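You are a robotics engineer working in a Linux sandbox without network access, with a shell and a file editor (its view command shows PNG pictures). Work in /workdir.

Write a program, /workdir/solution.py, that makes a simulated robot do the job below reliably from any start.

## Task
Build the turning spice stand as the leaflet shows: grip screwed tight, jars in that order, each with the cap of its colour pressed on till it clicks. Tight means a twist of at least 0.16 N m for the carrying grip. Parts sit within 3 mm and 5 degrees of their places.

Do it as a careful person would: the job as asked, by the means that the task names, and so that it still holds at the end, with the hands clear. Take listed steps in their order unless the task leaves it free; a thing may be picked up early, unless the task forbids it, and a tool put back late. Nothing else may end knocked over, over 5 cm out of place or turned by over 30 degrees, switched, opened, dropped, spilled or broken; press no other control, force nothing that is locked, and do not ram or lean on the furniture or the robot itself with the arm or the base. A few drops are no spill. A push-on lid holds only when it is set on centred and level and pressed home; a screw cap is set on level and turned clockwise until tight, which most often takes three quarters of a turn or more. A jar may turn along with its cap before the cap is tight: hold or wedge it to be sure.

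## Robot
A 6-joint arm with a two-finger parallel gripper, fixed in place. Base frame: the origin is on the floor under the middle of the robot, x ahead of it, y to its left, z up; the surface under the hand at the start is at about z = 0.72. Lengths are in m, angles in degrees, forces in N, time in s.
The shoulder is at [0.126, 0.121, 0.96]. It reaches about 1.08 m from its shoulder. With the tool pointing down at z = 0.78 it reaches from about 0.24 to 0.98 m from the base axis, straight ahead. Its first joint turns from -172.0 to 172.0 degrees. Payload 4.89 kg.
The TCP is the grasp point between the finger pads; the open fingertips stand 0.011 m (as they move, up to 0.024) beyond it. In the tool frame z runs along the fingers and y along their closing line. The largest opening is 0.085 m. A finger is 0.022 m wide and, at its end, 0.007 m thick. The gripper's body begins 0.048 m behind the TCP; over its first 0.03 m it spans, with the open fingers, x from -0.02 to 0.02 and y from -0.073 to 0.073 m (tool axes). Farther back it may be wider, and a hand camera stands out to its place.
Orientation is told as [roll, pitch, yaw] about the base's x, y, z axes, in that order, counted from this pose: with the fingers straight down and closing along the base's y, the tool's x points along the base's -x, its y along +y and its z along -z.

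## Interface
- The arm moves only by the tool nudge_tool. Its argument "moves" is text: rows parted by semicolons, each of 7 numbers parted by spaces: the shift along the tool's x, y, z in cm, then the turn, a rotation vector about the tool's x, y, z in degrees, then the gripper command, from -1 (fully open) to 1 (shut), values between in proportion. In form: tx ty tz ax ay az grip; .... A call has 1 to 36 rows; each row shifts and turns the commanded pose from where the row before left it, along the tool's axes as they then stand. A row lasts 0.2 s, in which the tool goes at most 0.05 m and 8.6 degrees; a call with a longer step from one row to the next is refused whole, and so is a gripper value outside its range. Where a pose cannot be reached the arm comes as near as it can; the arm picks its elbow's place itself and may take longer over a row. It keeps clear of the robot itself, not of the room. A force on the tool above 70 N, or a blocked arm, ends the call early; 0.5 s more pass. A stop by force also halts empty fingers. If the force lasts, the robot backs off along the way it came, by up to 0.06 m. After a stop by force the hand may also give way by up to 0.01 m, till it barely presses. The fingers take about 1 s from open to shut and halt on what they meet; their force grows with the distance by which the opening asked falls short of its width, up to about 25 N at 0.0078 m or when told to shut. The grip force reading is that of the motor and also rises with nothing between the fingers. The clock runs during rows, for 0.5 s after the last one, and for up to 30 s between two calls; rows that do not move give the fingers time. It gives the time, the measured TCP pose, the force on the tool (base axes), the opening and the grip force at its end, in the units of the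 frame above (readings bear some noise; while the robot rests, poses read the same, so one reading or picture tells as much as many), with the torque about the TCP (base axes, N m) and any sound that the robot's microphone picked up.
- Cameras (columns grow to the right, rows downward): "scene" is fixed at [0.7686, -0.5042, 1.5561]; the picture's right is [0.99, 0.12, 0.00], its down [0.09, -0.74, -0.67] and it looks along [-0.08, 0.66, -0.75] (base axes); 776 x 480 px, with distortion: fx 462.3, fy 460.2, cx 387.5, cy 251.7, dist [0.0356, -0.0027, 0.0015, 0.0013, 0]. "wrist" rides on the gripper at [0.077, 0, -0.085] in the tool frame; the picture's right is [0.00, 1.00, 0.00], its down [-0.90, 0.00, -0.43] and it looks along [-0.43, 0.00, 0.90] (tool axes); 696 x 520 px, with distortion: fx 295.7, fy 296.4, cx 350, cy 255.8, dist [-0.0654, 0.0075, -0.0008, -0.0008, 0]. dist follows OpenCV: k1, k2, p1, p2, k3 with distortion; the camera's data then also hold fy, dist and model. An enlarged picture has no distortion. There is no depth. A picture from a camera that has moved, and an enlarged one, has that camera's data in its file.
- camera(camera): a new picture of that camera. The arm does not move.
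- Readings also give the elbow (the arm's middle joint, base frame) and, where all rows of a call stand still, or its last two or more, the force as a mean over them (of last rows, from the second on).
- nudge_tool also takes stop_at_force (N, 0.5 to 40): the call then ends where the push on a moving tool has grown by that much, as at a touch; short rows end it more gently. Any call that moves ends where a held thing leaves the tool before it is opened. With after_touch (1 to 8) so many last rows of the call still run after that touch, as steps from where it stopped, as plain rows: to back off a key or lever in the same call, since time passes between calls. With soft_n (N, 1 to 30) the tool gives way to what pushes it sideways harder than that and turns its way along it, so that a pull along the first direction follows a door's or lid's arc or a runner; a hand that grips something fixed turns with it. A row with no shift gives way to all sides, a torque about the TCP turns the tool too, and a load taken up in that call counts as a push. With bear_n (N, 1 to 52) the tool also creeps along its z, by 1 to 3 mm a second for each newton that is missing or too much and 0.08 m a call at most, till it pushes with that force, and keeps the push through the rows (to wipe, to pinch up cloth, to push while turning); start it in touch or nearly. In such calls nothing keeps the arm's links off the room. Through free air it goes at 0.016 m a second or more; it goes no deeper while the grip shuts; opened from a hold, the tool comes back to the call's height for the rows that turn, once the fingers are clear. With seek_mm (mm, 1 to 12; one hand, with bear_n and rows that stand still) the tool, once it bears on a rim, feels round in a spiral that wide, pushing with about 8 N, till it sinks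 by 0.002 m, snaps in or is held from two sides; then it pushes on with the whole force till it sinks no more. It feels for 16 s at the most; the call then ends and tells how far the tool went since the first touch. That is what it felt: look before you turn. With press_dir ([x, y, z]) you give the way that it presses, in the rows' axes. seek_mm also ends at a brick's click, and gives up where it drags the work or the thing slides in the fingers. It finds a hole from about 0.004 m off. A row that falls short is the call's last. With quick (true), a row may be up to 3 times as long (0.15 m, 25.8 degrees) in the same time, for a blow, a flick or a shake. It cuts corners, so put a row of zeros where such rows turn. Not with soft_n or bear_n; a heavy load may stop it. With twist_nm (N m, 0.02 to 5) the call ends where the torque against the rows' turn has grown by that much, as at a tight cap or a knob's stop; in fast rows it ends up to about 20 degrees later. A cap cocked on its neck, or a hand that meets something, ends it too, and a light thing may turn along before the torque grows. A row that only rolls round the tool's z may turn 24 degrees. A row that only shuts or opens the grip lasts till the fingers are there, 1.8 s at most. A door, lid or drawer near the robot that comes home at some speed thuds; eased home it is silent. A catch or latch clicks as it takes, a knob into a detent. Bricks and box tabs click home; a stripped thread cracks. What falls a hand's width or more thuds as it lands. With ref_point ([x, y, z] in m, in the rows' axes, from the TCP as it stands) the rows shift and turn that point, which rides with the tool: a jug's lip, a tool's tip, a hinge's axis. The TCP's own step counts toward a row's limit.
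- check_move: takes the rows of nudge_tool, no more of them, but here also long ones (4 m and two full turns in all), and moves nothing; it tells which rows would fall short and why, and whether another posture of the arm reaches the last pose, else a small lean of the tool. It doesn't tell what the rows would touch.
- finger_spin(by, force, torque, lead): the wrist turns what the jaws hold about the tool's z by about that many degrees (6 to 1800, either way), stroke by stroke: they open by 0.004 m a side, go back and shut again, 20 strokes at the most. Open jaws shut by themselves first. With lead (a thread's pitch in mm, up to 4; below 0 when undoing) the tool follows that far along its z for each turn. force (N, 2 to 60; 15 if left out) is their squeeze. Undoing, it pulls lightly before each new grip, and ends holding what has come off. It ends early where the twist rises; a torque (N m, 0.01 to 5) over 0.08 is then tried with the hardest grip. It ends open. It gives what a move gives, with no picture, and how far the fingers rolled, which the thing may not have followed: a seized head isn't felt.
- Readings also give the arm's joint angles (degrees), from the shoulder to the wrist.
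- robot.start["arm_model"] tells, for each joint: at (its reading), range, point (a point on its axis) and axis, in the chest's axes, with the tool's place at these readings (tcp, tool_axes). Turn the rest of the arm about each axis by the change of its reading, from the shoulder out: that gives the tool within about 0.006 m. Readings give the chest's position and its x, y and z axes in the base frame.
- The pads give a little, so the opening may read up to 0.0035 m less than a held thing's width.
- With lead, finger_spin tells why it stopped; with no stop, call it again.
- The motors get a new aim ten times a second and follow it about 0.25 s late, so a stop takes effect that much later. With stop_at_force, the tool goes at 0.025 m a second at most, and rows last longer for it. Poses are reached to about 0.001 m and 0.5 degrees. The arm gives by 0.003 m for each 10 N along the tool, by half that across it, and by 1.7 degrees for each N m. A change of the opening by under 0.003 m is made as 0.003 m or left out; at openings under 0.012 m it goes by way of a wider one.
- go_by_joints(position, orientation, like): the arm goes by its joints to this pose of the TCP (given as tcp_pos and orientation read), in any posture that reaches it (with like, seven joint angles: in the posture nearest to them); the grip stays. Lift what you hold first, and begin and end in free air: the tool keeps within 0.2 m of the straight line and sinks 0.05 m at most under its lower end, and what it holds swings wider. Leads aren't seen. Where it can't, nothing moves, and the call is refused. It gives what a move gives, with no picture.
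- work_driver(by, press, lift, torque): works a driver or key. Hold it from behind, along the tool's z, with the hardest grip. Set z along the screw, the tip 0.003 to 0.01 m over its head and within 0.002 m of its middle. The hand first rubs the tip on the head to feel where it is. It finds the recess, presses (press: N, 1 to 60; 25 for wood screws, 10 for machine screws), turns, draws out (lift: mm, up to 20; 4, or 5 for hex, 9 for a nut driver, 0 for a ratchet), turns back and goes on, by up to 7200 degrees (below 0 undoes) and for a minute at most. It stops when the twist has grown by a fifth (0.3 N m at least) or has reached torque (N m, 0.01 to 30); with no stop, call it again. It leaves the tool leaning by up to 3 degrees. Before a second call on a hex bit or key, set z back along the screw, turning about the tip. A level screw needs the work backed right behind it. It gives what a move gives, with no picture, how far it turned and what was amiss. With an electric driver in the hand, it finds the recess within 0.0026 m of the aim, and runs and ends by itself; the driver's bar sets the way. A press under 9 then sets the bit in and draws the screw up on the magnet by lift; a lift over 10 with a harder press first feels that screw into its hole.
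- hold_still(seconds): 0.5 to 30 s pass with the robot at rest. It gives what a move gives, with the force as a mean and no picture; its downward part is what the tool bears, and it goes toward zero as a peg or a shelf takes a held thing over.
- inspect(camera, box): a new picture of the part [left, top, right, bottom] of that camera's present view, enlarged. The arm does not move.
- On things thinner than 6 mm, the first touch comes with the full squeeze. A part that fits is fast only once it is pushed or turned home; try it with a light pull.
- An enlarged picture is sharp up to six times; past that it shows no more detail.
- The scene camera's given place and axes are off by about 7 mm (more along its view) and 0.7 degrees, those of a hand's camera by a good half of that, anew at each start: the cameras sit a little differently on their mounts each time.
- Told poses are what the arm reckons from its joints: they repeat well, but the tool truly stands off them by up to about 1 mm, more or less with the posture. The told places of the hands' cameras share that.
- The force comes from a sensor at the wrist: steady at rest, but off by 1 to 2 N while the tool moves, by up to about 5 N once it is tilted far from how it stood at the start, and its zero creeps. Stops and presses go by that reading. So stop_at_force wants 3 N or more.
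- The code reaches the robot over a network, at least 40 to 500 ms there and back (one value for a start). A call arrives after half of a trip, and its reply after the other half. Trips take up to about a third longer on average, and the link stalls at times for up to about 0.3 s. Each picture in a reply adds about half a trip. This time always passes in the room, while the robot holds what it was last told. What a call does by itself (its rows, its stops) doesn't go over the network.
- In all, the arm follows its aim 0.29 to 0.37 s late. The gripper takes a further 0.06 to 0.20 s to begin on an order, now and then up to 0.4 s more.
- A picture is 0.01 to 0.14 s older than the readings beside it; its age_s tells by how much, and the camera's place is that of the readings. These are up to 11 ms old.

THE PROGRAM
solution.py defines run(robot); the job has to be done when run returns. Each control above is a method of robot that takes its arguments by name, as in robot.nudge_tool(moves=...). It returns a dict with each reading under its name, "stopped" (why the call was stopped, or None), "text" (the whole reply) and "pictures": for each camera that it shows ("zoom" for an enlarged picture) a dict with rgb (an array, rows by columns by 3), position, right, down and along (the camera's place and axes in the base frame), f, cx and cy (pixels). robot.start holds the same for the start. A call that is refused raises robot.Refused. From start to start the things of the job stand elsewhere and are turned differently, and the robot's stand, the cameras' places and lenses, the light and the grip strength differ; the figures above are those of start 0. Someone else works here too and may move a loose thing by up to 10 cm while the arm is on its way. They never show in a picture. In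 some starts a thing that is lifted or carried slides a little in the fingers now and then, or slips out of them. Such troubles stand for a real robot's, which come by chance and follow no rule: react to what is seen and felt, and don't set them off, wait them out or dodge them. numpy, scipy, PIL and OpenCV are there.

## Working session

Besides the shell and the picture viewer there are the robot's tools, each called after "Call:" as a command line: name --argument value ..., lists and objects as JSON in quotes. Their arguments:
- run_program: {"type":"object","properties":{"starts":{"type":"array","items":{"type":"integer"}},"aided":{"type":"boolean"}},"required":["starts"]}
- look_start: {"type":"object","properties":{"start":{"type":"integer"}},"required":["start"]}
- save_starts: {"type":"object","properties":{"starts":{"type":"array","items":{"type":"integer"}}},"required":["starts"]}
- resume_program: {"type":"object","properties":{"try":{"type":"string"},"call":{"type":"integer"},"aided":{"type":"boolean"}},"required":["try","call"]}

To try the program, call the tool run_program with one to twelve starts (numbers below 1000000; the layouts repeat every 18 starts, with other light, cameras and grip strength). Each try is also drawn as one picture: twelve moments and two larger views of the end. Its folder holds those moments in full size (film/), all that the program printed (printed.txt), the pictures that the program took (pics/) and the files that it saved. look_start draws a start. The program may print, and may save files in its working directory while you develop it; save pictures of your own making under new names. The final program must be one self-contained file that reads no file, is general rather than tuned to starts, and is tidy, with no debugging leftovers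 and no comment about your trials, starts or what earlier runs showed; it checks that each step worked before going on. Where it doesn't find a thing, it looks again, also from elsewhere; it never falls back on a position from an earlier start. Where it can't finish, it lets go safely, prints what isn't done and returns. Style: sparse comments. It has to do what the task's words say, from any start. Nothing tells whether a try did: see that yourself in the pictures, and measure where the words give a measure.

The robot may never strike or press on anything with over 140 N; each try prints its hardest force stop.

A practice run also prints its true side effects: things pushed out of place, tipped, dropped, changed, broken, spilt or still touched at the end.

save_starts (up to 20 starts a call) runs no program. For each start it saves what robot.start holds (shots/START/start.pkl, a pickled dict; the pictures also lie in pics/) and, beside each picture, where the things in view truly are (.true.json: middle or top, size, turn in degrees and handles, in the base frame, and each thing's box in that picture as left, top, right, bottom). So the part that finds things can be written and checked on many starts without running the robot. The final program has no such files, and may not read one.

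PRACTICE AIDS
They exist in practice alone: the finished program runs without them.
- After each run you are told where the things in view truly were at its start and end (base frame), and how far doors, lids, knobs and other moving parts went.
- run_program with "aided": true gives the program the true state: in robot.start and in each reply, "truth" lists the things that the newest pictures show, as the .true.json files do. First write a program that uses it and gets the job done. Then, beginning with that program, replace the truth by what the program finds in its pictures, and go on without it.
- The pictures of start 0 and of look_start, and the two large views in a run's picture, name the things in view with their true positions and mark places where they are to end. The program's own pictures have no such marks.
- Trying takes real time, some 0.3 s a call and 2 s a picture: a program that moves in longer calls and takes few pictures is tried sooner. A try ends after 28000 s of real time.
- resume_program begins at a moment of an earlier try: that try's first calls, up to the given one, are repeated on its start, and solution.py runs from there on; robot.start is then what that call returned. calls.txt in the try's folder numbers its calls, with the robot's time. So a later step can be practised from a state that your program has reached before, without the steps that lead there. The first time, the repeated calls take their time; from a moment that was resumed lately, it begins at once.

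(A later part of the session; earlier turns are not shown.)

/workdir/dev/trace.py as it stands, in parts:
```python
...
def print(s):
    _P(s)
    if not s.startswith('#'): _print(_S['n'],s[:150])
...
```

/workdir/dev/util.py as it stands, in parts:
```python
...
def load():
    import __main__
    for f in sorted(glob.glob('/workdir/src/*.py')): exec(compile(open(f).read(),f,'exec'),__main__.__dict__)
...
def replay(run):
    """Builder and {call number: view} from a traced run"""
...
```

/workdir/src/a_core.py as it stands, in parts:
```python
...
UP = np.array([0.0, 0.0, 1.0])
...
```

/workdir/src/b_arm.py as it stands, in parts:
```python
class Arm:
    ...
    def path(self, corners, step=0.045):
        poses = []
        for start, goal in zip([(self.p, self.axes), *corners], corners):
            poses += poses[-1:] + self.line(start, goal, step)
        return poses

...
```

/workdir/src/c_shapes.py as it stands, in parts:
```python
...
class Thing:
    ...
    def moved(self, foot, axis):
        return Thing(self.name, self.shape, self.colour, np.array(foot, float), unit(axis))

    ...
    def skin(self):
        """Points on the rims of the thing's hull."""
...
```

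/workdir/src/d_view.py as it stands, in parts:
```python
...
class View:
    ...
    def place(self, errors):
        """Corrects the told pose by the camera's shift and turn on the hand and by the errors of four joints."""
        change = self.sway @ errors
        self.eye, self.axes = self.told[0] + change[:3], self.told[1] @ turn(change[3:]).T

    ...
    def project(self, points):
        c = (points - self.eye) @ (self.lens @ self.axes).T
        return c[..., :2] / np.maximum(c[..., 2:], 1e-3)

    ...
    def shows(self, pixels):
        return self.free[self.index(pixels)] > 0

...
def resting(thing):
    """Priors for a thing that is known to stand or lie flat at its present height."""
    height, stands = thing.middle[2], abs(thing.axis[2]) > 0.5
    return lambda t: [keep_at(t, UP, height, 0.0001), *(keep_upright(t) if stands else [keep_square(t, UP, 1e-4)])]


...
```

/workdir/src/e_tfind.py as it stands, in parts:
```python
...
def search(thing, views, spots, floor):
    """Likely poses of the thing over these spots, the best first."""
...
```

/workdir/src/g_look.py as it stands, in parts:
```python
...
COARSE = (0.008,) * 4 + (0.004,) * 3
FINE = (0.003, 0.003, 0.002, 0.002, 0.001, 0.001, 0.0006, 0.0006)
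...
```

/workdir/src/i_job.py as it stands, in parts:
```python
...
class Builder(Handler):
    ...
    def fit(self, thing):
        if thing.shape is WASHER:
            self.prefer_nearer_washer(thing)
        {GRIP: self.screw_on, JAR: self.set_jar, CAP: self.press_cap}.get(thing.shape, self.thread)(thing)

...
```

```bash
cd /workdir && cat dev/o1.txt dev/o2.txt | cut -c1-220
```

```text
0 77s 
1 66s 
2 67s (yellow cap tilt 12 edge 17); red cap 20 1.6mm 6
3 69s (orange cap tilt 23 edge 4)
4 66s brass collar 34 0.9mm -6; (blue cap tilt 12 edge 4); (green cap tilt 2 edge -23)
5 65s 
6 55s 
7 57s (green cap tilt 15 edge 20)
9 74s (green cap tilt 20 edge 4)
10 67s (blue cap tilt 17 edge 9)
11 63s 
12 69s curry jar 0 2.3mm 6
13 66s brass collar 30 1.4mm -8
14 67s (blue cap tilt 23 edge -3)
15 59s (orange cap tilt 21 edge 5)
16 59s (orange cap tilt 13 edge 16)
```

Call:
run_program --starts '[54,55,56,57,58,59,60,61,62]'

```text
start 54: the program ran to its end; ended at 1426 s after 716 calls; force stops 0; side effects: none; picture: runs/019_start54/film.png
truly, at the start (base frame, m): bearing washer middle [0.694, 0.34, 0.742], turned -45.0 degrees; ball ring middle [0.754, 0.28, 0.743], turned -45.0 degrees; bearing washer middle [0.55, 0.501, 0.742], turned -45.0 degrees; turntable middle [0.354, 0.407, 0.748], turned 85.0 degrees; brass collar middle [0.476, 0.559, 0.736], turned -25.0 degrees; salt jar middle [0.924, 0.022, 0.758], turned -31.0 degrees; pepper jar middle [1.054, 0.132, 0.75], turned 103.0 degrees; chilli jar middle [0.822, 0.106, 0.758], turned -45.0 degrees; curry jar middle [0.809, 0.245, 0.758], turned 124.0 degrees; thyme jar middle [0.87, 0.188, 0.758], turned 157.0 degrees; ginger jar middle [1.037, -0.01, 0.754], turned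 104.0 degrees; toothpick jar middle [0.865, 0.065, 0.758], turned -57.0 degrees; carrying grip middle [0.583, 0.603, 0.735], turned 68.0 degrees; white jar cap middle [0.695, -0.123, 0.728], turned 12.0 degrees; black jar cap middle [0.457, 0.104, 0.728], turned 173.0 degrees; red jar cap middle [0.758, -0.079, 0.736], turned 128.0 degrees
truly, at the end (base frame, m): turntable middle [0.609, 0.199, 0.78], turned 45.0 degrees; brass collar middle [0.609, 0.199, 0.808], turned -69.0 degrees; salt jar middle [0.662, 0.147, 0.798], turned -77.0 degrees; pepper jar middle [0.682, 0.208, 0.798], turned 26.0 degrees; chilli jar middle [0.647, 0.262, 0.798], turned -149.0 degrees; curry jar middle [0.585, 0.268, 0.798], turned 58.0 degrees; thyme jar middle [0.539, 0.224, 0.798], turned -105.0 degrees; ginger jar middle [0.548, 0.16, 0.798], turned -107.0 degrees; toothpick jar middle [0.6, 0.126, 0.798], turned 135.0 degrees; carrying grip middle [0.609, 0.199, 0.856], turned 129.0 degrees; white jar cap middle [0.662, 0.147, 0.828], turned 13.0 degrees; black jar cap middle [0.682, 0.208, 0.828], turned 102.0 degrees; red jar cap middle [0.647, 0.262, 0.828], turned -93.0 degrees; yellow jar cap middle [0.585, 0.268, 0.828], turned -41.0 degrees; green jar cap middle [0.539, 0.224, 0.828], turned -74.0 degrees; orange jar cap middle [0.548, 0.16, 0.828], turned -1.0 degrees
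191 Trying again: the arm did not get through (stopped in row 7: the held thing left the tool; the commanded pose is now the measured one).
372 Trying again: the arm did not get through (stopped in row 6: the held thing left the tool; the commanded pose is now the measured one).
448 Trying again: the arm did not get through (stopped in row 6: the held thing left the tool; the commanded pose is now the measured one).
716 The spice stand is built.

start 55: the program ran to its end; ended at 1027 s after 565 calls; force stops 0; side effects: none; picture: runs/019_start55/film.png
truly, at the start (base frame, m): bearing washer middle [0.623, 0.411, 0.742], turned -45.0 degrees; ball ring middle [0.683, 0.351, 0.743], turned -45.0 degrees; bearing washer middle [0.479, 0.571, 0.742], turned -45.0 degrees; turntable middle [0.272, 0.441, 0.748], turned -137.0 degrees; brass collar middle [0.452, 0.697, 0.728], turned 139.0 degrees; salt jar middle [0.972, 0.122, 0.758], turned -24.0 degrees; pepper jar middle [0.808, 0.111, 0.758], turned 38.0 degrees; chilli jar middle [0.751, 0.177, 0.758], turned -45.0 degrees; curry jar middle [0.784, 0.276, 0.758], turned -171.0 degrees; thyme jar middle [0.7, 0.206, 0.758], turned 47.0 degrees; ginger jar middle [0.932, -0.018, 0.741], turned 46.0 degrees; toothpick jar middle [0.909, 0.19, 0.758], turned 66.0 degrees; carrying grip middle [0.404, 0.663, 0.743], turned -90.0 degrees; white jar cap middle [0.72, 0.092, 0.736], turned -45.0 degrees; black jar cap middle [0.495, 0.14, 0.732], turned 80.0 degrees; red jar cap middle [0.788, -0.028, 0.736], turned -161.0 degrees
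truly, at the end (base frame, m): turntable middle [0.538, 0.269, 0.78], turned -177.0 degrees; brass collar middle [0.538, 0.269, 0.808], turned 138.0 degrees; salt jar middle [0.594, 0.318, 0.798], turned 47.0 degrees; pepper jar middle [0.535, 0.343, 0.798], turned -8.0 degrees; chilli jar middle [0.478, 0.312, 0.798], turned -91.0 degrees; curry jar middle [0.467, 0.249, 0.798], turned 141.0 degrees; thyme jar middle [0.509, 0.203, 0.798], turned -54.0 degrees; ginger jar middle [0.572, 0.204, 0.798], turned 154.0 degrees; toothpick jar middle [0.61, 0.256, 0.798], turned 74.0 degrees; carrying grip middle [0.538, 0.269, 0.856], turned -129.0 degrees; white jar cap middle [0.594, 0.318, 0.828], turned -86.0 degrees; black jar cap middle [0.535, 0.343, 0.828], turned 130.0 degrees; red jar cap middle [0.478, 0.312, 0.828], turned -25.0 degrees; yellow jar cap middle [0.467, 0.249, 0.828], turned -80.0 degrees; green jar cap middle [0.509, 0.203, 0.828], turned 52.0 degrees; orange jar cap middle [0.572, 0.204, 0.828], turned 0.0 degrees
565 The spice stand is built.

start 56: the program ran to its end; ended at 1275 s after 711 calls; force stops 0; side effects: none; picture: runs/019_start56/film.png
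truly, at the start (base frame, m): bearing washer middle [0.552, 0.411, 0.742], turned -45.0 degrees; ball ring middle [0.612, 0.351, 0.743], turned -45.0 degrees; bearing washer middle [0.409, 0.571, 0.742], turned -45.0 degrees; turntable middle [0.234, 0.476, 0.748], turned -102.0 degrees; brass collar middle [0.441, 0.641, 0.728], turned 46.0 degrees; salt jar middle [0.897, 0.225, 0.746], turned 94.0 degrees; pepper jar middle [0.713, 0.048, 0.758], turned -13.0 degrees; chilli jar middle [0.66, 0.17, 0.758], turned 22.0 degrees; curry jar middle [0.706, 0.257, 0.758], turned -45.0 degrees; thyme jar middle [0.632, 0.277, 0.758], turned -75.0 degrees; ginger jar middle [0.791, 0.242, 0.758], turned 80.0 degrees; toothpick jar middle [0.883, 0.027, 0.741], turned -141.0 degrees; carrying grip middle [0.281, 0.718, 0.743], turned -4.0 degrees; white jar cap middle [0.606, -0.116, 0.728], turned 51.0 degrees; black jar cap middle [0.52, 0.124, 0.736], turned -45.0 degrees; red jar cap middle [0.706, -0.096, 0.735], turned 4.0 degrees
truly, at the end (base frame, m): turntable middle [0.468, 0.269, 0.78], turned 19.0 degrees; brass collar middle [0.468, 0.269, 0.808], turned -72.0 degrees; salt jar middle [0.395, 0.262, 0.798], turned -113.0 degrees; pepper jar middle [0.43, 0.207, 0.798], turned 9.0 degrees; chilli jar middle [0.492, 0.201, 0.798], turned -9.0 degrees; curry jar middle [0.538, 0.246, 0.798], turned -78.0 degrees; thyme jar middle [0.531, 0.308, 0.798], turned -123.0 degrees; ginger jar middle [0.476, 0.342, 0.798], turned 152.0 degrees; toothpick jar middle [0.416, 0.321, 0.798], turned 155.0 degrees; carrying grip middle [0.467, 0.269, 0.856], turned -167.0 degrees; white jar cap middle [0.395, 0.262, 0.828], turned 58.0 degrees; black jar cap middle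 [0.43, 0.207, 0.828], turned 30.0 degrees; red jar cap middle [0.492, 0.201, 0.828], turned -165.0 degrees; yellow jar cap middle [0.538, 0.246, 0.828], turned 56.0 degrees; green jar cap middle [0.531, 0.308, 0.828], turned 92.0 degrees; orange jar cap middle [0.476, 0.342, 0.828], turned -103.0 degrees
260 Trying again: the arm did not get through (stopped in row 5: the held thing left the tool; the commanded pose is now the measured one).
435 Trying again: the arm did not get through (stopped in row 6: the held thing left the tool; the commanded pose is now the measured one).
711 The spice stand is built.

start 57: the program ran to its end; ended at 1035 s after 630 calls; force stops 0; side effects: none; picture: runs/019_start57/film.png
truly, at the start (base frame, m): bearing washer middle [0.764, 0.34, 0.742], turned -45.0 degrees; ball ring middle [0.824, 0.28, 0.743], turned -45.0 degrees; bearing washer middle [0.621, 0.501, 0.742], turned -45.0 degrees; turntable middle [0.479, 0.395, 0.748], turned -45.0 degrees; brass collar middle [0.554, 0.651, 0.734], turned -58.0 degrees; salt jar middle [0.919, -0.016, 0.758], turned -51.0 degrees; pepper jar middle [0.941, 0.163, 0.758], turned -138.0 degrees; chilli jar middle [1.063, 0.036, 0.758], turned 103.0 degrees; curry jar middle [0.889, 0.247, 0.758], turned -43.0 degrees; thyme jar middle [0.864, 0.12, 0.758], turned 167.0 degrees; ginger jar middle [1.078, 0.19, 0.743], turned -64.0 degrees; toothpick jar middle [0.983, -0.048, 0.758], turned -85.0 degrees; carrying grip middle [0.458, 0.64, 0.743], turned 10.0 degrees; white jar cap middle [0.833, 0.047, 0.736], turned -136.0 degrees; black jar cap middle [0.524, 0.226, 0.736], turned 37.0 degrees; red jar cap middle [0.798, -0.094, 0.732], turned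 113.0 degrees
truly, at the end (base frame, m): turntable middle [0.68, 0.199, 0.78], turned -79.0 degrees; brass collar middle [0.68, 0.199, 0.808], turned 109.0 degrees; salt jar middle [0.647, 0.134, 0.798], turned 14.0 degrees; pepper jar middle [0.71, 0.131, 0.798], turned -179.0 degrees; chilli jar middle [0.75, 0.18, 0.798], turned 23.0 degrees; curry jar middle [0.738, 0.244, 0.798], turned -77.0 degrees; thyme jar middle [0.683, 0.273, 0.798], turned 116.0 degrees; ginger jar middle [0.624, 0.247, 0.798], turned -56.0 degrees; toothpick jar middle [0.608, 0.186, 0.798], turned -166.0 degrees; carrying grip middle [0.68, 0.199, 0.856], turned -169.0 degrees; white jar cap middle [0.647, 0.134, 0.828], turned -163.0 degrees; black jar cap middle [0.71, 0.131, 0.828], turned 33.0 degrees; red jar cap middle [0.75, 0.18, 0.828], turned 67.0 degrees; yellow jar cap middle [0.738, 0.244, 0.828], turned 71.0 degrees; green jar cap middle [0.683, 0.273, 0.828], turned 169.0 degrees; orange jar cap middle [0.624, 0.247, 0.828], turned 84.0 degrees
630 The spice stand is built.

start 58: the program ran to its end; ended at 1129 s after 579 calls; force stops 0; side effects: none; picture: runs/019_start58/film.png
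truly, at the start (base frame, m): bearing washer middle [0.658, 0.376, 0.742], turned -45.0 degrees; ball ring middle [0.718, 0.316, 0.743], turned -45.0 degrees; bearing washer middle [0.515, 0.536, 0.742], turned -45.0 degrees; turntable middle [0.324, 0.448, 0.748], turned 112.0 degrees; brass collar middle [0.384, 0.739, 0.733], turned -10.0 degrees; salt jar middle [0.786, 0.122, 0.758], turned 50.0 degrees; pepper jar middle [0.686, 0.071, 0.758], turned -45.0 degrees; chilli jar middle [0.932, -0.014, 0.758], turned -139.0 degrees; curry jar middle [0.812, 0.221, 0.758], turned -45.0 degrees; thyme jar middle [0.693, 0.156, 0.758], turned -178.0 degrees; ginger jar middle [0.93, 0.262, 0.741], turned -40.0 degrees; toothpick jar middle [0.841, 0.05, 0.758], turned 142.0 degrees; carrying grip middle [0.355, 0.66, 0.743], turned -161.0 degrees; white jar cap middle [0.75, 0.03, 0.736], turned -82.0 degrees; black jar cap middle [0.593, 0.076, 0.736], turned 53.0 degrees; red jar cap middle [0.604, -0.041, 0.728], turned -45.0 degrees
truly, at the end (base frame, m): turntable middle [0.573, 0.234, 0.78], turned 71.0 degrees; brass collar middle [0.573, 0.234, 0.808], turned -69.0 degrees; salt jar middle [0.643, 0.21, 0.798], turned 107.0 degrees; pepper jar middle [0.635, 0.274, 0.798], turned -90.0 degrees; chilli jar middle [0.581, 0.308, 0.798], turned -43.0 degrees; curry jar middle [0.521, 0.287, 0.798], turned -100.0 degrees; thyme jar middle [0.501, 0.226, 0.798], turned 155.0 degrees; ginger jar middle [0.534, 0.173, 0.798], turned 52.0 degrees; toothpick jar middle [0.597, 0.165, 0.798], turned 1.0 degrees; carrying grip middle [0.574, 0.234, 0.856], turned -124.0 degrees; white jar cap middle [0.643, 0.21, 0.828], turned -116.0 degrees; black jar cap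 middle [0.635, 0.274, 0.828], turned 34.0 degrees; red jar cap middle [0.581, 0.308, 0.828], turned -86.0 degrees; yellow jar cap middle [0.521, 0.287, 0.828], turned -94.0 degrees; green jar cap middle [0.501, 0.226, 0.828], turned -50.0 degrees; orange jar cap middle [0.534, 0.173, 0.828], turned 127.0 degrees
579 The spice stand is built.

start 59: the program ran to its end; ended at 1481 s after 790 calls; force stops 0; side effects: none; picture: runs/019_start59/film.png
truly, at the start (base frame, m): bearing washer middle [0.623, 0.411, 0.742], turned -45.0 degrees; ball ring middle [0.683, 0.351, 0.743], turned -45.0 degrees; bearing washer middle [0.479, 0.571, 0.742], turned -45.0 degrees; turntable middle [0.264, 0.407, 0.748], turned -172.0 degrees; brass collar middle [0.291, 0.692, 0.736], turned 58.0 degrees; salt jar middle [0.96, 0.132, 0.758], turned 124.0 degrees; pepper jar middle [0.832, 0.192, 0.758], turned -127.0 degrees; chilli jar middle [0.758, 0.122, 0.758], turned -153.0 degrees; curry jar middle [0.746, 0.315, 0.758], turned 26.0 degrees; thyme jar middle [0.501, 0.434, 0.758], turned 114.0 degrees; ginger jar middle [0.89, 0.059, 0.758], turned 131.0 degrees; toothpick jar middle [0.883, 0.305, 0.741], turned 143.0 degrees; carrying grip middle [0.263, 0.829, 0.735], turned 126.0 degrees; white jar cap middle [0.675, -0.039, 0.732], turned -42.0 degrees; black jar cap middle [0.416, 0.153, 0.728], turned -113.0 degrees; red jar cap middle [0.848, -0.054, 0.732], turned -72.0 degrees
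truly, at the end (base frame, m): turntable middle [0.538, 0.267, 0.78], turned 158.0 degrees; brass collar middle [0.538, 0.267, 0.808], turned 113.0 degrees; salt jar middle [0.467, 0.279, 0.798], turned -89.0 degrees; pepper jar middle [0.485, 0.218, 0.798], turned -163.0 degrees; chilli jar middle [0.542, 0.194, 0.798], turned -177.0 degrees; curry jar middle [0.598, 0.225, 0.798], turned -38.0 degrees; thyme jar middle [0.608, 0.288, 0.798], turned -63.0 degrees; ginger jar middle [0.565, 0.335, 0.798], turned -128.0 degrees; toothpick jar middle [0.502, 0.33, 0.798], turned 28.0 degrees; carrying grip middle [0.538, 0.267, 0.856], turned 73.0 degrees; white jar cap middle [0.467, 0.279, 0.828], turned -109.0 degrees; black jar cap middle [0.485, 0.218, 0.828], turned -152.0 degrees; red jar cap middle [0.542, 0.194, 0.828], turned 25.0 degrees; yellow jar cap middle [0.598, 0.225, 0.828], turned -67.0 degrees; green jar cap middle [0.608, 0.288, 0.828], turned 50.0 degrees; orange jar cap middle [0.565, 0.335, 0.828], turned 69.0 degrees
133 Trying again: the turntable did not go over the post.
201 Trying again: the turntable is not on its seat.
270 Trying again: the turntable is not on its seat.
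676 Trying again: the fingers missed the red cap.
790 The spice stand is built.

start 60: the program ran to its end; ended at 1017 s after 608 calls; force stops 0; side effects: none; picture: runs/019_start60/film.png
truly, at the start (base frame, m): bearing washer middle [0.8, 0.375, 0.742], turned -45.0 degrees; ball ring middle [0.86, 0.315, 0.743], turned -45.0 degrees; bearing washer middle [0.656, 0.536, 0.742], turned -45.0 degrees; turntable middle [0.412, 0.488, 0.748], turned 21.0 degrees; brass collar middle [0.642, 0.635, 0.733], turned -61.0 degrees; salt jar middle [1.096, 0.008, 0.758], turned 124.0 degrees; pepper jar middle [0.822, 0.077, 0.758], turned -81.0 degrees; chilli jar middle [0.928, 0.141, 0.758], turned -45.0 degrees; curry jar middle [0.865, 0.201, 0.758], turned 79.0 degrees; thyme jar middle [0.681, 0.387, 0.758], turned 9.0 degrees; ginger jar middle [0.977, 0.178, 0.758], turned -43.0 degrees; toothpick jar middle [1.049, 0.208, 0.758], turned 15.0 degrees; carrying grip middle [0.581, 0.67, 0.743], turned -98.0 degrees; white jar cap middle [0.957, -0.016, 0.736], turned 35.0 degrees; black jar cap middle [0.575, 0.116, 0.728], turned -35.0 degrees; red jar cap middle [0.804, -0.089, 0.728], turned 94.0 degrees
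truly, at the end (base frame, m): turntable middle [0.715, 0.233, 0.78], turned -25.0 degrees; brass collar middle [0.715, 0.234, 0.808], turned 111.0 degrees; salt jar middle [0.772, 0.281, 0.798], turned -168.0 degrees; pepper jar middle [0.714, 0.307, 0.798], turned -87.0 degrees; chilli jar middle [0.657, 0.279, 0.798], turned -101.0 degrees; curry jar middle [0.644, 0.217, 0.798], turned 33.0 degrees; thyme jar middle [0.684, 0.166, 0.798], turned -51.0 degrees; ginger jar middle [0.747, 0.167, 0.798], turned -178.0 degrees; toothpick jar middle [0.787, 0.218, 0.798], turned 60.0 degrees; carrying grip middle [0.715, 0.234, 0.856], turned 13.0 degrees; white jar cap middle [0.772, 0.281, 0.828], turned -8.0 degrees; black jar cap middle [0.714, 0.307, 0.828], turned -86.0 degrees; red jar cap middle [0.657, 0.279, 0.828], turned 71.0 degrees; yellow jar cap middle [0.644, 0.217, 0.828], turned -47.0 degrees; green jar cap middle [0.684, 0.166, 0.828], turned 15.0 degrees; orange jar cap middle [0.747, 0.167, 0.828], turned 69.0 degrees
608 The spice stand is built.

start 61: the program ran to its end; ended at 1053 s after 557 calls; force stops 0; side effects: none; picture: runs/019_start61/film.png
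truly, at the start (base frame, m): bearing washer middle [0.658, 0.375, 0.742], turned -45.0 degrees; ball ring middle [0.718, 0.315, 0.743], turned -45.0 degrees; bearing washer middle [0.515, 0.536, 0.742], turned -45.0 degrees; turntable middle [0.298, 0.448, 0.748], turned 125.0 degrees; brass collar middle [0.422, 0.596, 0.736], turned -69.0 degrees; salt jar middle [0.877, 0.014, 0.758], turned 49.0 degrees; pepper jar middle [0.988, 0.052, 0.758], turned 129.0 degrees; chilli jar middle [0.949, -0.067, 0.75], turned 163.0 degrees; curry jar middle [0.609, 0.446, 0.758], turned -66.0 degrees; thyme jar middle [0.778, 0.228, 0.758], turned 158.0 degrees; ginger jar middle [0.652, 0.02, 0.758], turned 134.0 degrees; toothpick jar middle [0.955, 0.118, 0.758], turned -118.0 degrees; carrying grip middle [0.354, 0.659, 0.743], turned -159.0 degrees; white jar cap middle [0.768, 0.037, 0.736], turned -115.0 degrees; black jar cap middle [0.426, 0.309, 0.736], turned -161.0 degrees; red jar cap middle [0.674, -0.058, 0.728], turned -118.0 degrees
truly, at the end (base frame, m): turntable middle [0.573, 0.235, 0.78], turned 81.0 degrees; brass collar middle [0.573, 0.235, 0.808], turned -118.0 degrees; salt jar middle [0.609, 0.171, 0.798], turned 25.0 degrees; pepper jar middle [0.644, 0.223, 0.798], turned 103.0 degrees; chilli jar middle [0.626, 0.284, 0.798], turned 142.0 degrees; curry jar middle [0.57, 0.307, 0.798], turned -133.0 degrees; thyme jar middle [0.513, 0.276, 0.798], turned 105.0 degrees; ginger jar middle [0.504, 0.214, 0.798], turned 166.0 degrees; toothpick jar middle [0.545, 0.167, 0.798], turned -167.0 degrees; carrying grip middle [0.574, 0.234, 0.856], turned -131.0 degrees; white jar cap middle [0.609, 0.171, 0.828], turned -139.0 degrees; black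 jar cap middle [0.644, 0.223, 0.828], turned -92.0 degrees; red jar cap middle [0.626, 0.284, 0.828], turned -178.0 degrees; yellow jar cap middle [0.57, 0.307, 0.828], turned -122.0 degrees; green jar cap middle [0.513, 0.276, 0.828], turned -95.0 degrees; orange jar cap middle [0.504, 0.214, 0.828], turned -102.0 degrees
557 The spice stand is built.

start 62: the program ran to its end; ended at 1705 s after 894 calls; force stops 0; side effects: none; picture: runs/019_start62/film.png
truly, at the start (base frame, m): bearing washer middle [0.694, 0.482, 0.742], turned -45.0 degrees; ball ring middle [0.754, 0.422, 0.743], turned -45.0 degrees; bearing washer middle [0.55, 0.642, 0.742], turned -45.0 degrees; turntable middle [0.358, 0.498, 0.748], turned -26.0 degrees; brass collar middle [0.344, 0.733, 0.736], turned 145.0 degrees; salt jar middle [0.875, 0.194, 0.758], turned -45.0 degrees; pepper jar middle [0.967, 0.256, 0.758], turned -65.0 degrees; chilli jar middle [0.826, 0.258, 0.758], turned -101.0 degrees; curry jar middle [0.821, 0.388, 0.758], turned 33.0 degrees; thyme jar middle [0.754, 0.289, 0.758], turned -48.0 degrees; ginger jar middle [0.974, 0.065, 0.754], turned 14.0 degrees; toothpick jar middle [1.015, 0.147, 0.758], turned 41.0 degrees; carrying grip middle [0.557, 0.827, 0.735], turned -3.0 degrees; white jar cap middle [0.791, 0.163, 0.736], turned -45.0 degrees; black jar cap middle [0.678, 0.188, 0.736], turned 130.0 degrees; red jar cap middle [0.858, -0.045, 0.732], turned -78.0 degrees
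truly, at the end (base frame, m): turntable middle [0.609, 0.34, 0.78], turned -60.0 degrees; brass collar middle [0.609, 0.34, 0.808], turned -159.0 degrees; salt jar middle [0.588, 0.41, 0.798], turned 11.0 degrees; pepper jar middle [0.541, 0.368, 0.798], turned -7.0 degrees; chilli jar middle [0.546, 0.304, 0.798], turned -120.0 degrees; curry jar middle [0.599, 0.269, 0.798], turned 176.0 degrees; thyme jar middle [0.659, 0.286, 0.798], turned 52.0 degrees; ginger jar middle [0.682, 0.346, 0.798], turned -40.0 degrees; toothpick jar middle [0.651, 0.401, 0.798], turned -47.0 degrees; carrying grip middle [0.609, 0.34, 0.856], turned 113.0 degrees; white jar cap middle [0.588, 0.41, 0.828], turned -81.0 degrees; black jar cap middle [0.541, 0.368, 0.828], turned 96.0 degrees; red jar cap middle [0.546, 0.304, 0.828], turned 178.0 degrees; yellow jar cap middle [0.599, 0.269, 0.828], turned 72.0 degrees; green jar cap middle [0.659, 0.286, 0.828], turned 127.0 degrees; orange jar cap middle [0.682, 0.346, 0.828], turned 77.0 degrees
89 Trying again: the arm did not get through (stopped in row 5: the held thing left the tool; the commanded pose is now the measured one).
363 Trying again: the arm did not get through (stopped in row 5: the held thing left the tool; the commanded pose is now the measured one).
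443 Trying again: the arm did not get through (stopped in row 7: the held thing left the tool; the commanded pose is now the measured one).
514 Trying again: the arm did not get through (stopped in row 8: the held thing left the tool; the commanded pose is now the measured one).
636 Trying again: the arm did not get through (stopped in row 5: the held thing left the tool; the commanded pose is now the measured one).
894 The spice stand is built.
```

```bash
cd /workdir && awk -F'[][ ]' '$2<=20 || ($2>=100 && $2<=345)' runs/019_start59/trace.txt | cut -c1-330; grep -h find_base runs/019*/trace.txt | cut -c1-200
```

```text
[101 186] seen_on_post ('ball ring', -1.0, 'score [0.37]', '')
[101 186] fit DONE ball ring
[101 186] plan_grasp upper washer cost 1 rest 0 tool 0 span 0.05 open 0.066
[107 196] pick ('upper washer', True, 'score [0.88]', '', 0.0479)
[110 200] measure_held ('score [0.83, 0.83]', [-0.4, 0.1, 17.2], [-0.0, 0.0, -1.0], '')
[113 205]     nudge_tool {'stop_at_force': 6} [0.1, -1.2, 0.2] z 0.8327 stopped in row 11: the force on the tool changed by as much 
[113 205] lower (815.6, [-0.1, -0.2, -18.4])
[114 211]     nudge_tool {'bear_n': 8, 'seek_mm': 4} [-0.7, -0.8, 0.9] z 0.7842 stopped in row 3: it sank and bears again, or is held from two sides; the commanded pose is now the measured one
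[114 211] feel_in 767.0
[120 216] seen_on_post ('upper washer', -1.3, 'score [0.41]', '')
[120 216] fit DONE upper washer
[120 216] plan_grasp turntable cost 0 rest 0 tool 0 span 0.03 open 0.046
[126 225] pick ('turntable', True, 'score [0.69]', '', 0.0287)
[129 229] measure_held ('score [0.69, 0.65]', [0.0, 0.1, 38.4], [0.003, 0.0, -1.0], '')
[132 234]     nudge_tool {'stop_at_force': 6} [1.4, -1.1, -2.5] z 0.8525 stopped in row 11: the force on the tool changed by as much 
[132 234] lower (814.1, [0.4, -0.4, -19.9])
[133 239]     nudge_tool {'bear_n': 8, 'seek_mm': 4} [-0.1, -0.8, -3.3] z 0.8362 stopped in row 3: it sank and bears again, or is held from two sides; the commanded pose is now the measured one
[133 239] feel_in 797.9
[133 239] Trying again: the turntable did not go over the post.
[137 245] measure_held ('score [0.37, 0.71]', [2.8, 0.1, 37.7], [-0.099, 0.0, -0.995], '')
[139 249]     nudge_tool {'stop_at_force': 4} [-0.6, -0.3, -2.0] z 0.7585 stopped in row 11: the force on the tool changed by as much 
[141 252] set_aside 25
[148 264] seen_on_post ('turntable', None, 'score [0.08]', '')
[179 308] survey (np.float64(-45.1), [-1.8, 1.0], ['turntable [-270.1, -228.8] t0', 'brass collar [-473.6, 123.7] t0', 'carrying grip [-591.2, 201.0] t90', 'toothpick jar [218.3, 268.4] t90', 'ginger jar [397.2, 100.2] t0', 'thyme jar [-143.2, 89.7] t0', 'curry jar [115.0, 179.0] t0', 'chilli jar [259.8, 51.2] t0', 'pepper jar [
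[179 308] plan_grasp turntable cost 0 rest 0 tool 0 span 0.03 open 0.046
[185 347] pick ('turntable', True, 'score [0.69]', '', 0.03)
[188 351] measure_held ('score [0.72, 0.67]', [-1.3, 0.2, 38.1], [0.001, 0.0, -1.0], '')
[191 357]     nudge_tool {'stop_at_force': 6} [-0.5, -0.3, -2.8] z 0.8534 stopped in row 11: the force on the tool changed by as much 
[191 357] lower (815.4, [0.0, -0.7, -18.6])
[192 364]     nudge_tool {'bear_n': 8, 'seek_mm': 4} [-0.3, 0.1, -1.2] z 0.798 stopped in row 3: it sank and bears again, or is held from two sides; the commanded pose is now the measured one
[192 364] feel_in 760.0
[201 372] seen_on_post ('turntable', None, 'score [0.29]', '')
[201 372] Trying again: the turntable is not on its seat.
[207 376] seen_on_post ('turntable', None, 'score [0.25]', '')
[239 432] survey (np.float64(-45.1), [-1.8, 1.0], ['turntable [1.9, -3.0] t1', 'brass collar [-473.4, 123.3] t0', 'carrying grip [-590.2, 199.7] t84', 'toothpick jar [218.5, 268.4] t90', 'ginger jar [397.2, 99.7] t0', 'thyme jar [-143.1, 89.8] t0', 'curry jar [115.6, 179.2] t2', 'chilli jar [260.3, 51.1] t0', 'pepper jar [262.0,
[248 470] look_for ('turntable', 0.03, True, [2.2, -2.8], 1, '')
[248 470] plan_grasp turntable cost 2 rest 0 tool 1 span 0.03 open 0.046
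[254 480] pick ('turntable', True, 'score [0.57]', '', 0.0281)
[257 483] measure_held ('score [0.72, 0.74]', [1.6, -0.1, 37.9], [-0.002, 0.0, -1.0], '')
[260 487]     nudge_tool {'stop_at_force': 6} [0.4, -1.3, -3.2] z 0.8688 stopped in row 5: the force on the tool changed by as much a
[260 487] lower (831.0, [0.3, -1.3, -3.0])
[261 498]     nudge_tool {'bear_n': 8, 'seek_mm': 4} [-0.1, -0.2, -2.0] z 0.7986 stopped in row 3: it sank and bears again, or is held from two sides; the commanded pose is now the measured one
[261 498] feel_in 760.7
[270 506] seen_on_post ('turntable', -3.5, 'score [0.42]', '')
[270 506] Trying again: the turntable is not on its seat.
[273 508] seen_on_post ('turntable', -1.6, 'score [0.39]', '')
[282 519] look_for ('brass collar', 0.03, True, [-473.6, 123.3], 0, '')
[282 519] plan_grasp brass collar cost 1 rest 0 tool 0 span 0.026 open 0.042
[288 529] pick ('brass collar', True, 'score [0.85]', '', 0.0251)
[291 533] measure_held ('score [0.84, 0.85]', [-0.3, 0.3, 27.0], [-0.0, 0.0, -1.0], '')
[294 539]     nudge_tool {'stop_at_force': 6} [0.6, -1.6, -1.0] z 0.8421 stopped in row 11: the force on the tool changed by as much 
[294 539] lower (815.1, [0.1, -0.6, -18.9])
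[295 558]     nudge_tool {'bear_n': 8, 'seek_mm': 4} [4.6, -7.9, 6.6] z 0.8269 
[295 558] feel_in 800.0
[301 564] seen_on_post ('brass collar', -1.8, 'score [0.38]', '')
[301 564] fit DONE brass collar
[310 577] look_for ('carrying grip', 0.03, True, [-590.5, 200.0], 86, '')
[310 577] plan_grasp carrying grip cost 103 rest 70 tool 20 span 0.078 open 0.085
[317 597] pick ('carrying grip', True, 'score [0.74]', '', 0.0779)
[321 604]     nudge_tool {'stop_at_force': 4} [0.2, -0.5, 0.1] z 0.7518 stopped in row 11: the force on the tool changed by as much 
[323 607] set_aside 70
[332 620] look_for ('carrying grip', 0.03, True, [-420.3, 91.4], 88, '')
[332 620] plan_grasp carrying grip cost 48 rest 25 tool 43 span 0.0295 open 0.045
[338 634] pick ('carrying grip', True, 'score [0.68]', '', 0.0297)
[341 639] measure_held ('score [0.73, 0.73]', [-36.7, 0.2, 57.2], [0.704, 0.0, -0.71], '')
[343 644]     nudge_tool {'stop_at_force': 4} [3.0, 1.5, 1.0] z 0.794 stopped in row 11: the force on the tool changed by as much 
[345 647] set_aside 25
[345 647] plan_grasp carrying grip cost 0 rest 0 tool 0 span 0.0295 open 0.045
[31 34] find_base ([609.7, 198.4, 728.0], [-0.0, -0.0, -0.1], [2.9, 0.9, -6.4, -0.5, -5.2, 8.1, 0.8, -1.2, 0.5, 0.7])
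[31 30] find_base ([538.3, 269.0, 728.0], [-0.0, -0.0, -0.2], [0.2, -1.2, -1.4, 1.8, 1.0, -1.0, 1.1, -0.8, -0.8, 1.1])
[31 26] find_base ([468.0, 269.4, 728.0], [-0.0, -0.0, -0.0], [-3.6, 0.8, 5.2, -8.0, 3.4, -6.9, 1.4, -0.7, -0.3, -1.4])
[31 27] find_base ([678.8, 197.7, 728.0], [0.0, 0.0, 0.1], [0.7, -0.5, 1.5, 5.3, 6.2, -0.8, 1.4, -0.4, 0.9, 5.2])
[31 34] find_base ([573.7, 234.8, 728.0], [-0.0, -0.0, -0.6], [-0.2, -0.7, -1.6, -2.3, -9.4, -5.3, 0.5, -1.2, 2.6, -1.0])
[31 27] find_base ([539.0, 270.2, 728.0], [-0.0, -0.0, -0.5], [2.5, -1.3, 0.7, 1.3, 0.5, 3.7, 0.5, -1.8, -1.4, 0.7])
[31 27] find_base ([715.4, 234.2, 728.0], [-0.0, -0.0, -0.2], [2.8, 0.2, 7.5, -9.7, 2.8, 0.9, 1.3, -2.1, 0.0, -1.3])
[31 33] find_base ([573.3, 233.7, 728.0], [-0.0, -0.0, -0.0], [5.5, -0.1, -3.2, -3.8, 3.4, 3.1, -0.8, 0.4, 1.5, 0.3])
[31 31] find_base ([609.4, 340.9, 728.0], [-0.0, -0.0, -0.0], [1.6, -1.5, -6.1, -7.3, -7.1, -2.9, 2.9, -1.7, 1.0, 1.7])
```

View /workdir/runs/019_start59/film.png

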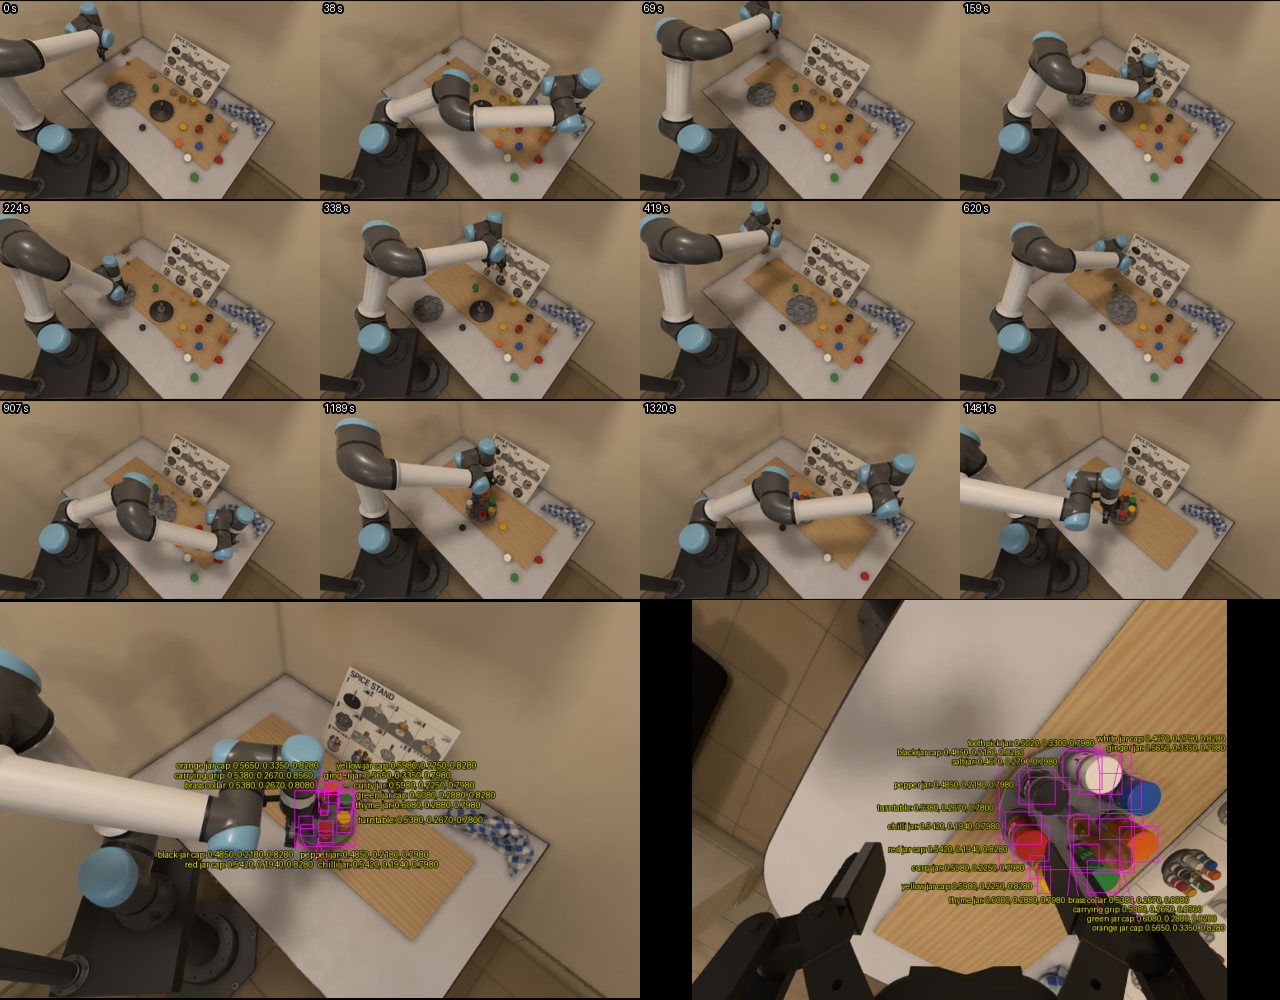

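```bash
cd /workdir && awk -F'[][ ]' '$2<=101' runs/019_start59/trace.txt | cut -c1-230; cat > dev/t50.py <<'E'
import sys,re,time;sys.path.insert(0,'dev')
from util import *
load()
np.set_printoptions(linewidth=200,suppress=True)
run=sys.argv[1];c,V=replay(run);base=c.station.base
for l in V.log:
    if l['n']>int(sys.argv[2]): break
    v=V[l['n']]
    if l['n']<=31: v.told=(v.told[0]+V.log[20]['offset'],v.told[1]);v.place(c.errors)
    if v.shows(v.project(base.skin())).mean()<.4 or l['kind']!='camera': continue
    b=base.moved(base.foot,UP);q=fit(b,[v],COARSE+FINE,resting(b));print(l['n'],((b.foot-base.foot)*1000).round(1),round(q,2))
E
python3 dev/t50.py 019_start59 185
```

```text
[31 27] find_base ([539.0, 270.2, 728.0], [-0.0, -0.0, -0.5], [2.5, -1.3, 0.7, 1.3, 0.5, 3.7, 0.5, -1.8, -1.4, 0.7])
[63 82] survey (np.float64(-45.1), [-1.8, 1.0], ['lower washer [-39.5, 159.5] t0', 'ball ring [45.2, 159.8] t0', 'upper washer [-254.9, 171.7] t0', 'turntable [-291.1, -96.9] t0', 'brass collar [-473.5, 123.5] t0', 'carrying grip 
[63 82] plan_grasp lower washer cost 1 rest 0 tool 0 span 0.05 open 0.066
[69 120] pick ('lower washer', True, 'score [0.89]', '', 0.0502)
[72 123] measure_held ('score [0.87, 0.87]', [0.3, 0.3, 17.2], [-0.001, 0.0, -1.0], '')
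[75 128]     nudge_tool {'stop_at_force': 6} [-0.4, -0.7, -1.5] z 0.8317 stopped in row 10: the force on the tool changed by as much 
[75 128] lower (814.6, [0.8, -0.0, -19.4])
[76 149]     nudge_tool {'bear_n': 8, 'seek_mm': 4} [-19.9, 1.3, 8.1] z 0.7844 
[76 149] feel_in 767.2
[82 155] seen_on_post ('lower washer', -1.5, 'score [0.42]', '')
[82 155] fit DONE lower washer
[82 155] plan_grasp ball ring cost 1 rest 0 tool 0 span 0.05 open 0.066
[88 165] pick ('ball ring', True, 'score [0.87]', '', 0.0485)
[91 168] measure_held ('score [0.93, 0.93]', [-0.3, 0.0, 17.6], [0.001, 0.0, -1.0], '')
[94 172]     nudge_tool {'stop_at_force': 6} [-0.7, -1.0, -1.5] z 0.8482 stopped in row 5: the force on the tool changed by as much a
[94 172] lower (830.7, [0.3, -0.3, -3.3])
[95 180]     nudge_tool {'bear_n': 8, 'seek_mm': 4} [-0.4, -0.4, 0.0] z 0.7842 stopped in row 3: it sank and bears again, or is held from two sides; the commanded pose is now the measured one
[95 180] feel_in 766.6
[101 186] seen_on_post ('ball ring', -1.0, 'score [0.37]', '')
[101 186] fit DONE ball ring
[101 186] plan_grasp upper washer cost 1 rest 0 tool 0 span 0.05 open 0.066
3 [ 0.  -0.2 -0. ] 0.8
6 [-0. -0. -0.] 0.92
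9 [-0.1 -0.2  0. ] 0.89
13 [-0.  -0.2 -0. ] 0.8
16 [0.3 0.  0. ] 0.78
20 [ 0.  -0.1 -0. ] 0.86
24 [-0.1  0.1 -0. ] 0.81
27 [ 0.3 -0.  -0. ] 0.85
31 [-0.3  0.1 -0. ] 0.91
34 [-0.3 -0.1 -0. ] 0.71
38 [-0.5 -0.5 -0. ] 0.84
44 [-0.4  0.4  0. ] 0.81
47 [ 0.4  0.2 -0. ] 0.76
50 [-0.  -0.4 -0. ] 0.72
60 [-0.  -0.7  0. ] 0.76
63 [-0.1 -0.4 -0. ] 0.89
82 [-0.7 -3.4  0. ] 0.8
101 [-0.7 -3.5 -0. ] 0.73
120 [-0.5 -3.3 -0. ] 0.76
145 [-0.9 -2.9 -0. ] 0.77
148 [-0.6 -3.4 -0. ] 0.78
151 [-1.3 -2.9  0. ] 0.73
164 [-0.5 -2.7 -0. ] 0.76
167 [-0.9 -2.9 -0. ] 0.83
176 [-0.9 -3.8  0. ] 0.75
179 [-1.  -3.1 -0. ] 0.83
```

```bash
cd /workdir && python3 - <<'E'
import glob,re,collections,json
C=collections.Counter()
for f in sorted(glob.glob('runs/01[4-79]_start*/trace.txt')):
    L=open(f).read().split('\n');name=''
    for i,l in enumerate(L):
        m=re.search(r"pick \('([^']*)', True",l)
        if m: name=m.group(1).split()[-1]
        if '] lower (' in l: C[name,'lower']+=1
        if 'seek_mm' in l:
            C[name,'seek']+=1
            t=lambda s:int(re.match(r'\[\d+ (\d+)\]',s).group(1))
            F=json.loads(re.search(r'\} (\[[^\]]*\])',l).group(1));lat=(F[0]**2+F[1]**2)**.5
            if t(l)-t(L[i-1])>12 or lat>4: print(f.split('/')[1],name,t(l)-t(L[i-1]),'s',F,L[i-1].split('] ',1)[1],L[i+1].split('] ',1)[1],l.split(' z ')[1][7:90])
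print(sorted(C.items()))
E
python3 -c "
import json
d=json.load(open('/workdir/shots/0/pics/000_scene.true.json'));print(d.keys(),[t['name'] for t in d['things']])"
```

```text
014_start21 jar 18 s [3.4, -0.9, 7.7] lower (773.3, [0.1, 0.7, -3.0]) feel_in 767.0 
015_start28 turntable 21 s [3.5, 3.9, 5.5] lower (789.9, [0.3, 0.1, -44.1]) feel_in 758.0 
016_start49 cap 14 s [0.3, -0.1, 3.8] lower (827.2, [0.3, 0.0, -0.8]) feel_in 821.9 heard: snap | stopped in row 3: it sank and bears again, or is held from two sides;
017_start67 turntable 22 s [-0.2, -0.8, -2.4] lower (816.4, [-0.3, 0.1, -17.6]) feel_in 761.3 topped in row 3: it sank and bears again, or is held from two sides; the commanded 
019_start59 washer 21 s [-19.9, 1.3, 8.1] lower (814.6, [0.8, -0.0, -19.4]) feel_in 767.2 
019_start59 collar 19 s [4.6, -7.9, 6.6] lower (815.1, [0.1, -0.6, -18.9]) feel_in 800.0 
019_start59 jar 17 s [-2.9, -2.2, 9.1] lower (774.3, [-0.4, -0.9, -2.0]) feel_in 766.8 
019_start59 jar 18 s [3.6, 1.3, 6.2] lower (773.9, [-0.2, -0.4, -2.4]) feel_in 766.5 
[(('cap', 'lower'), 238), (('cap', 'seek'), 4), (('collar', 'lower'), 36), (('collar', 'seek'), 3), (('grip', 'lower'), 36), (('grip', 'seek'), 2), (('jar', 'lower'), 242), (('jar', 'seek'), 7), (('ring', 'lower'), 36), (('ring', 'seek'), 3), (('turntable', 'lower'), 38), (('turntable', 'seek'), 9), (('washer', 'lower'), 72), (('washer', 'seek'), 7)]
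dict_keys(['time_s', 'things']) ['bearing washer', 'ball ring', 'bearing washer', 'turntable', 'brass collar', 'salt jar', 'pepper jar', 'chilli jar', 'curry jar', 'thyme jar', 'ginger jar', 'toothpick jar', 'carrying grip', 'white jar cap', 'black jar cap', 'red jar cap']
```

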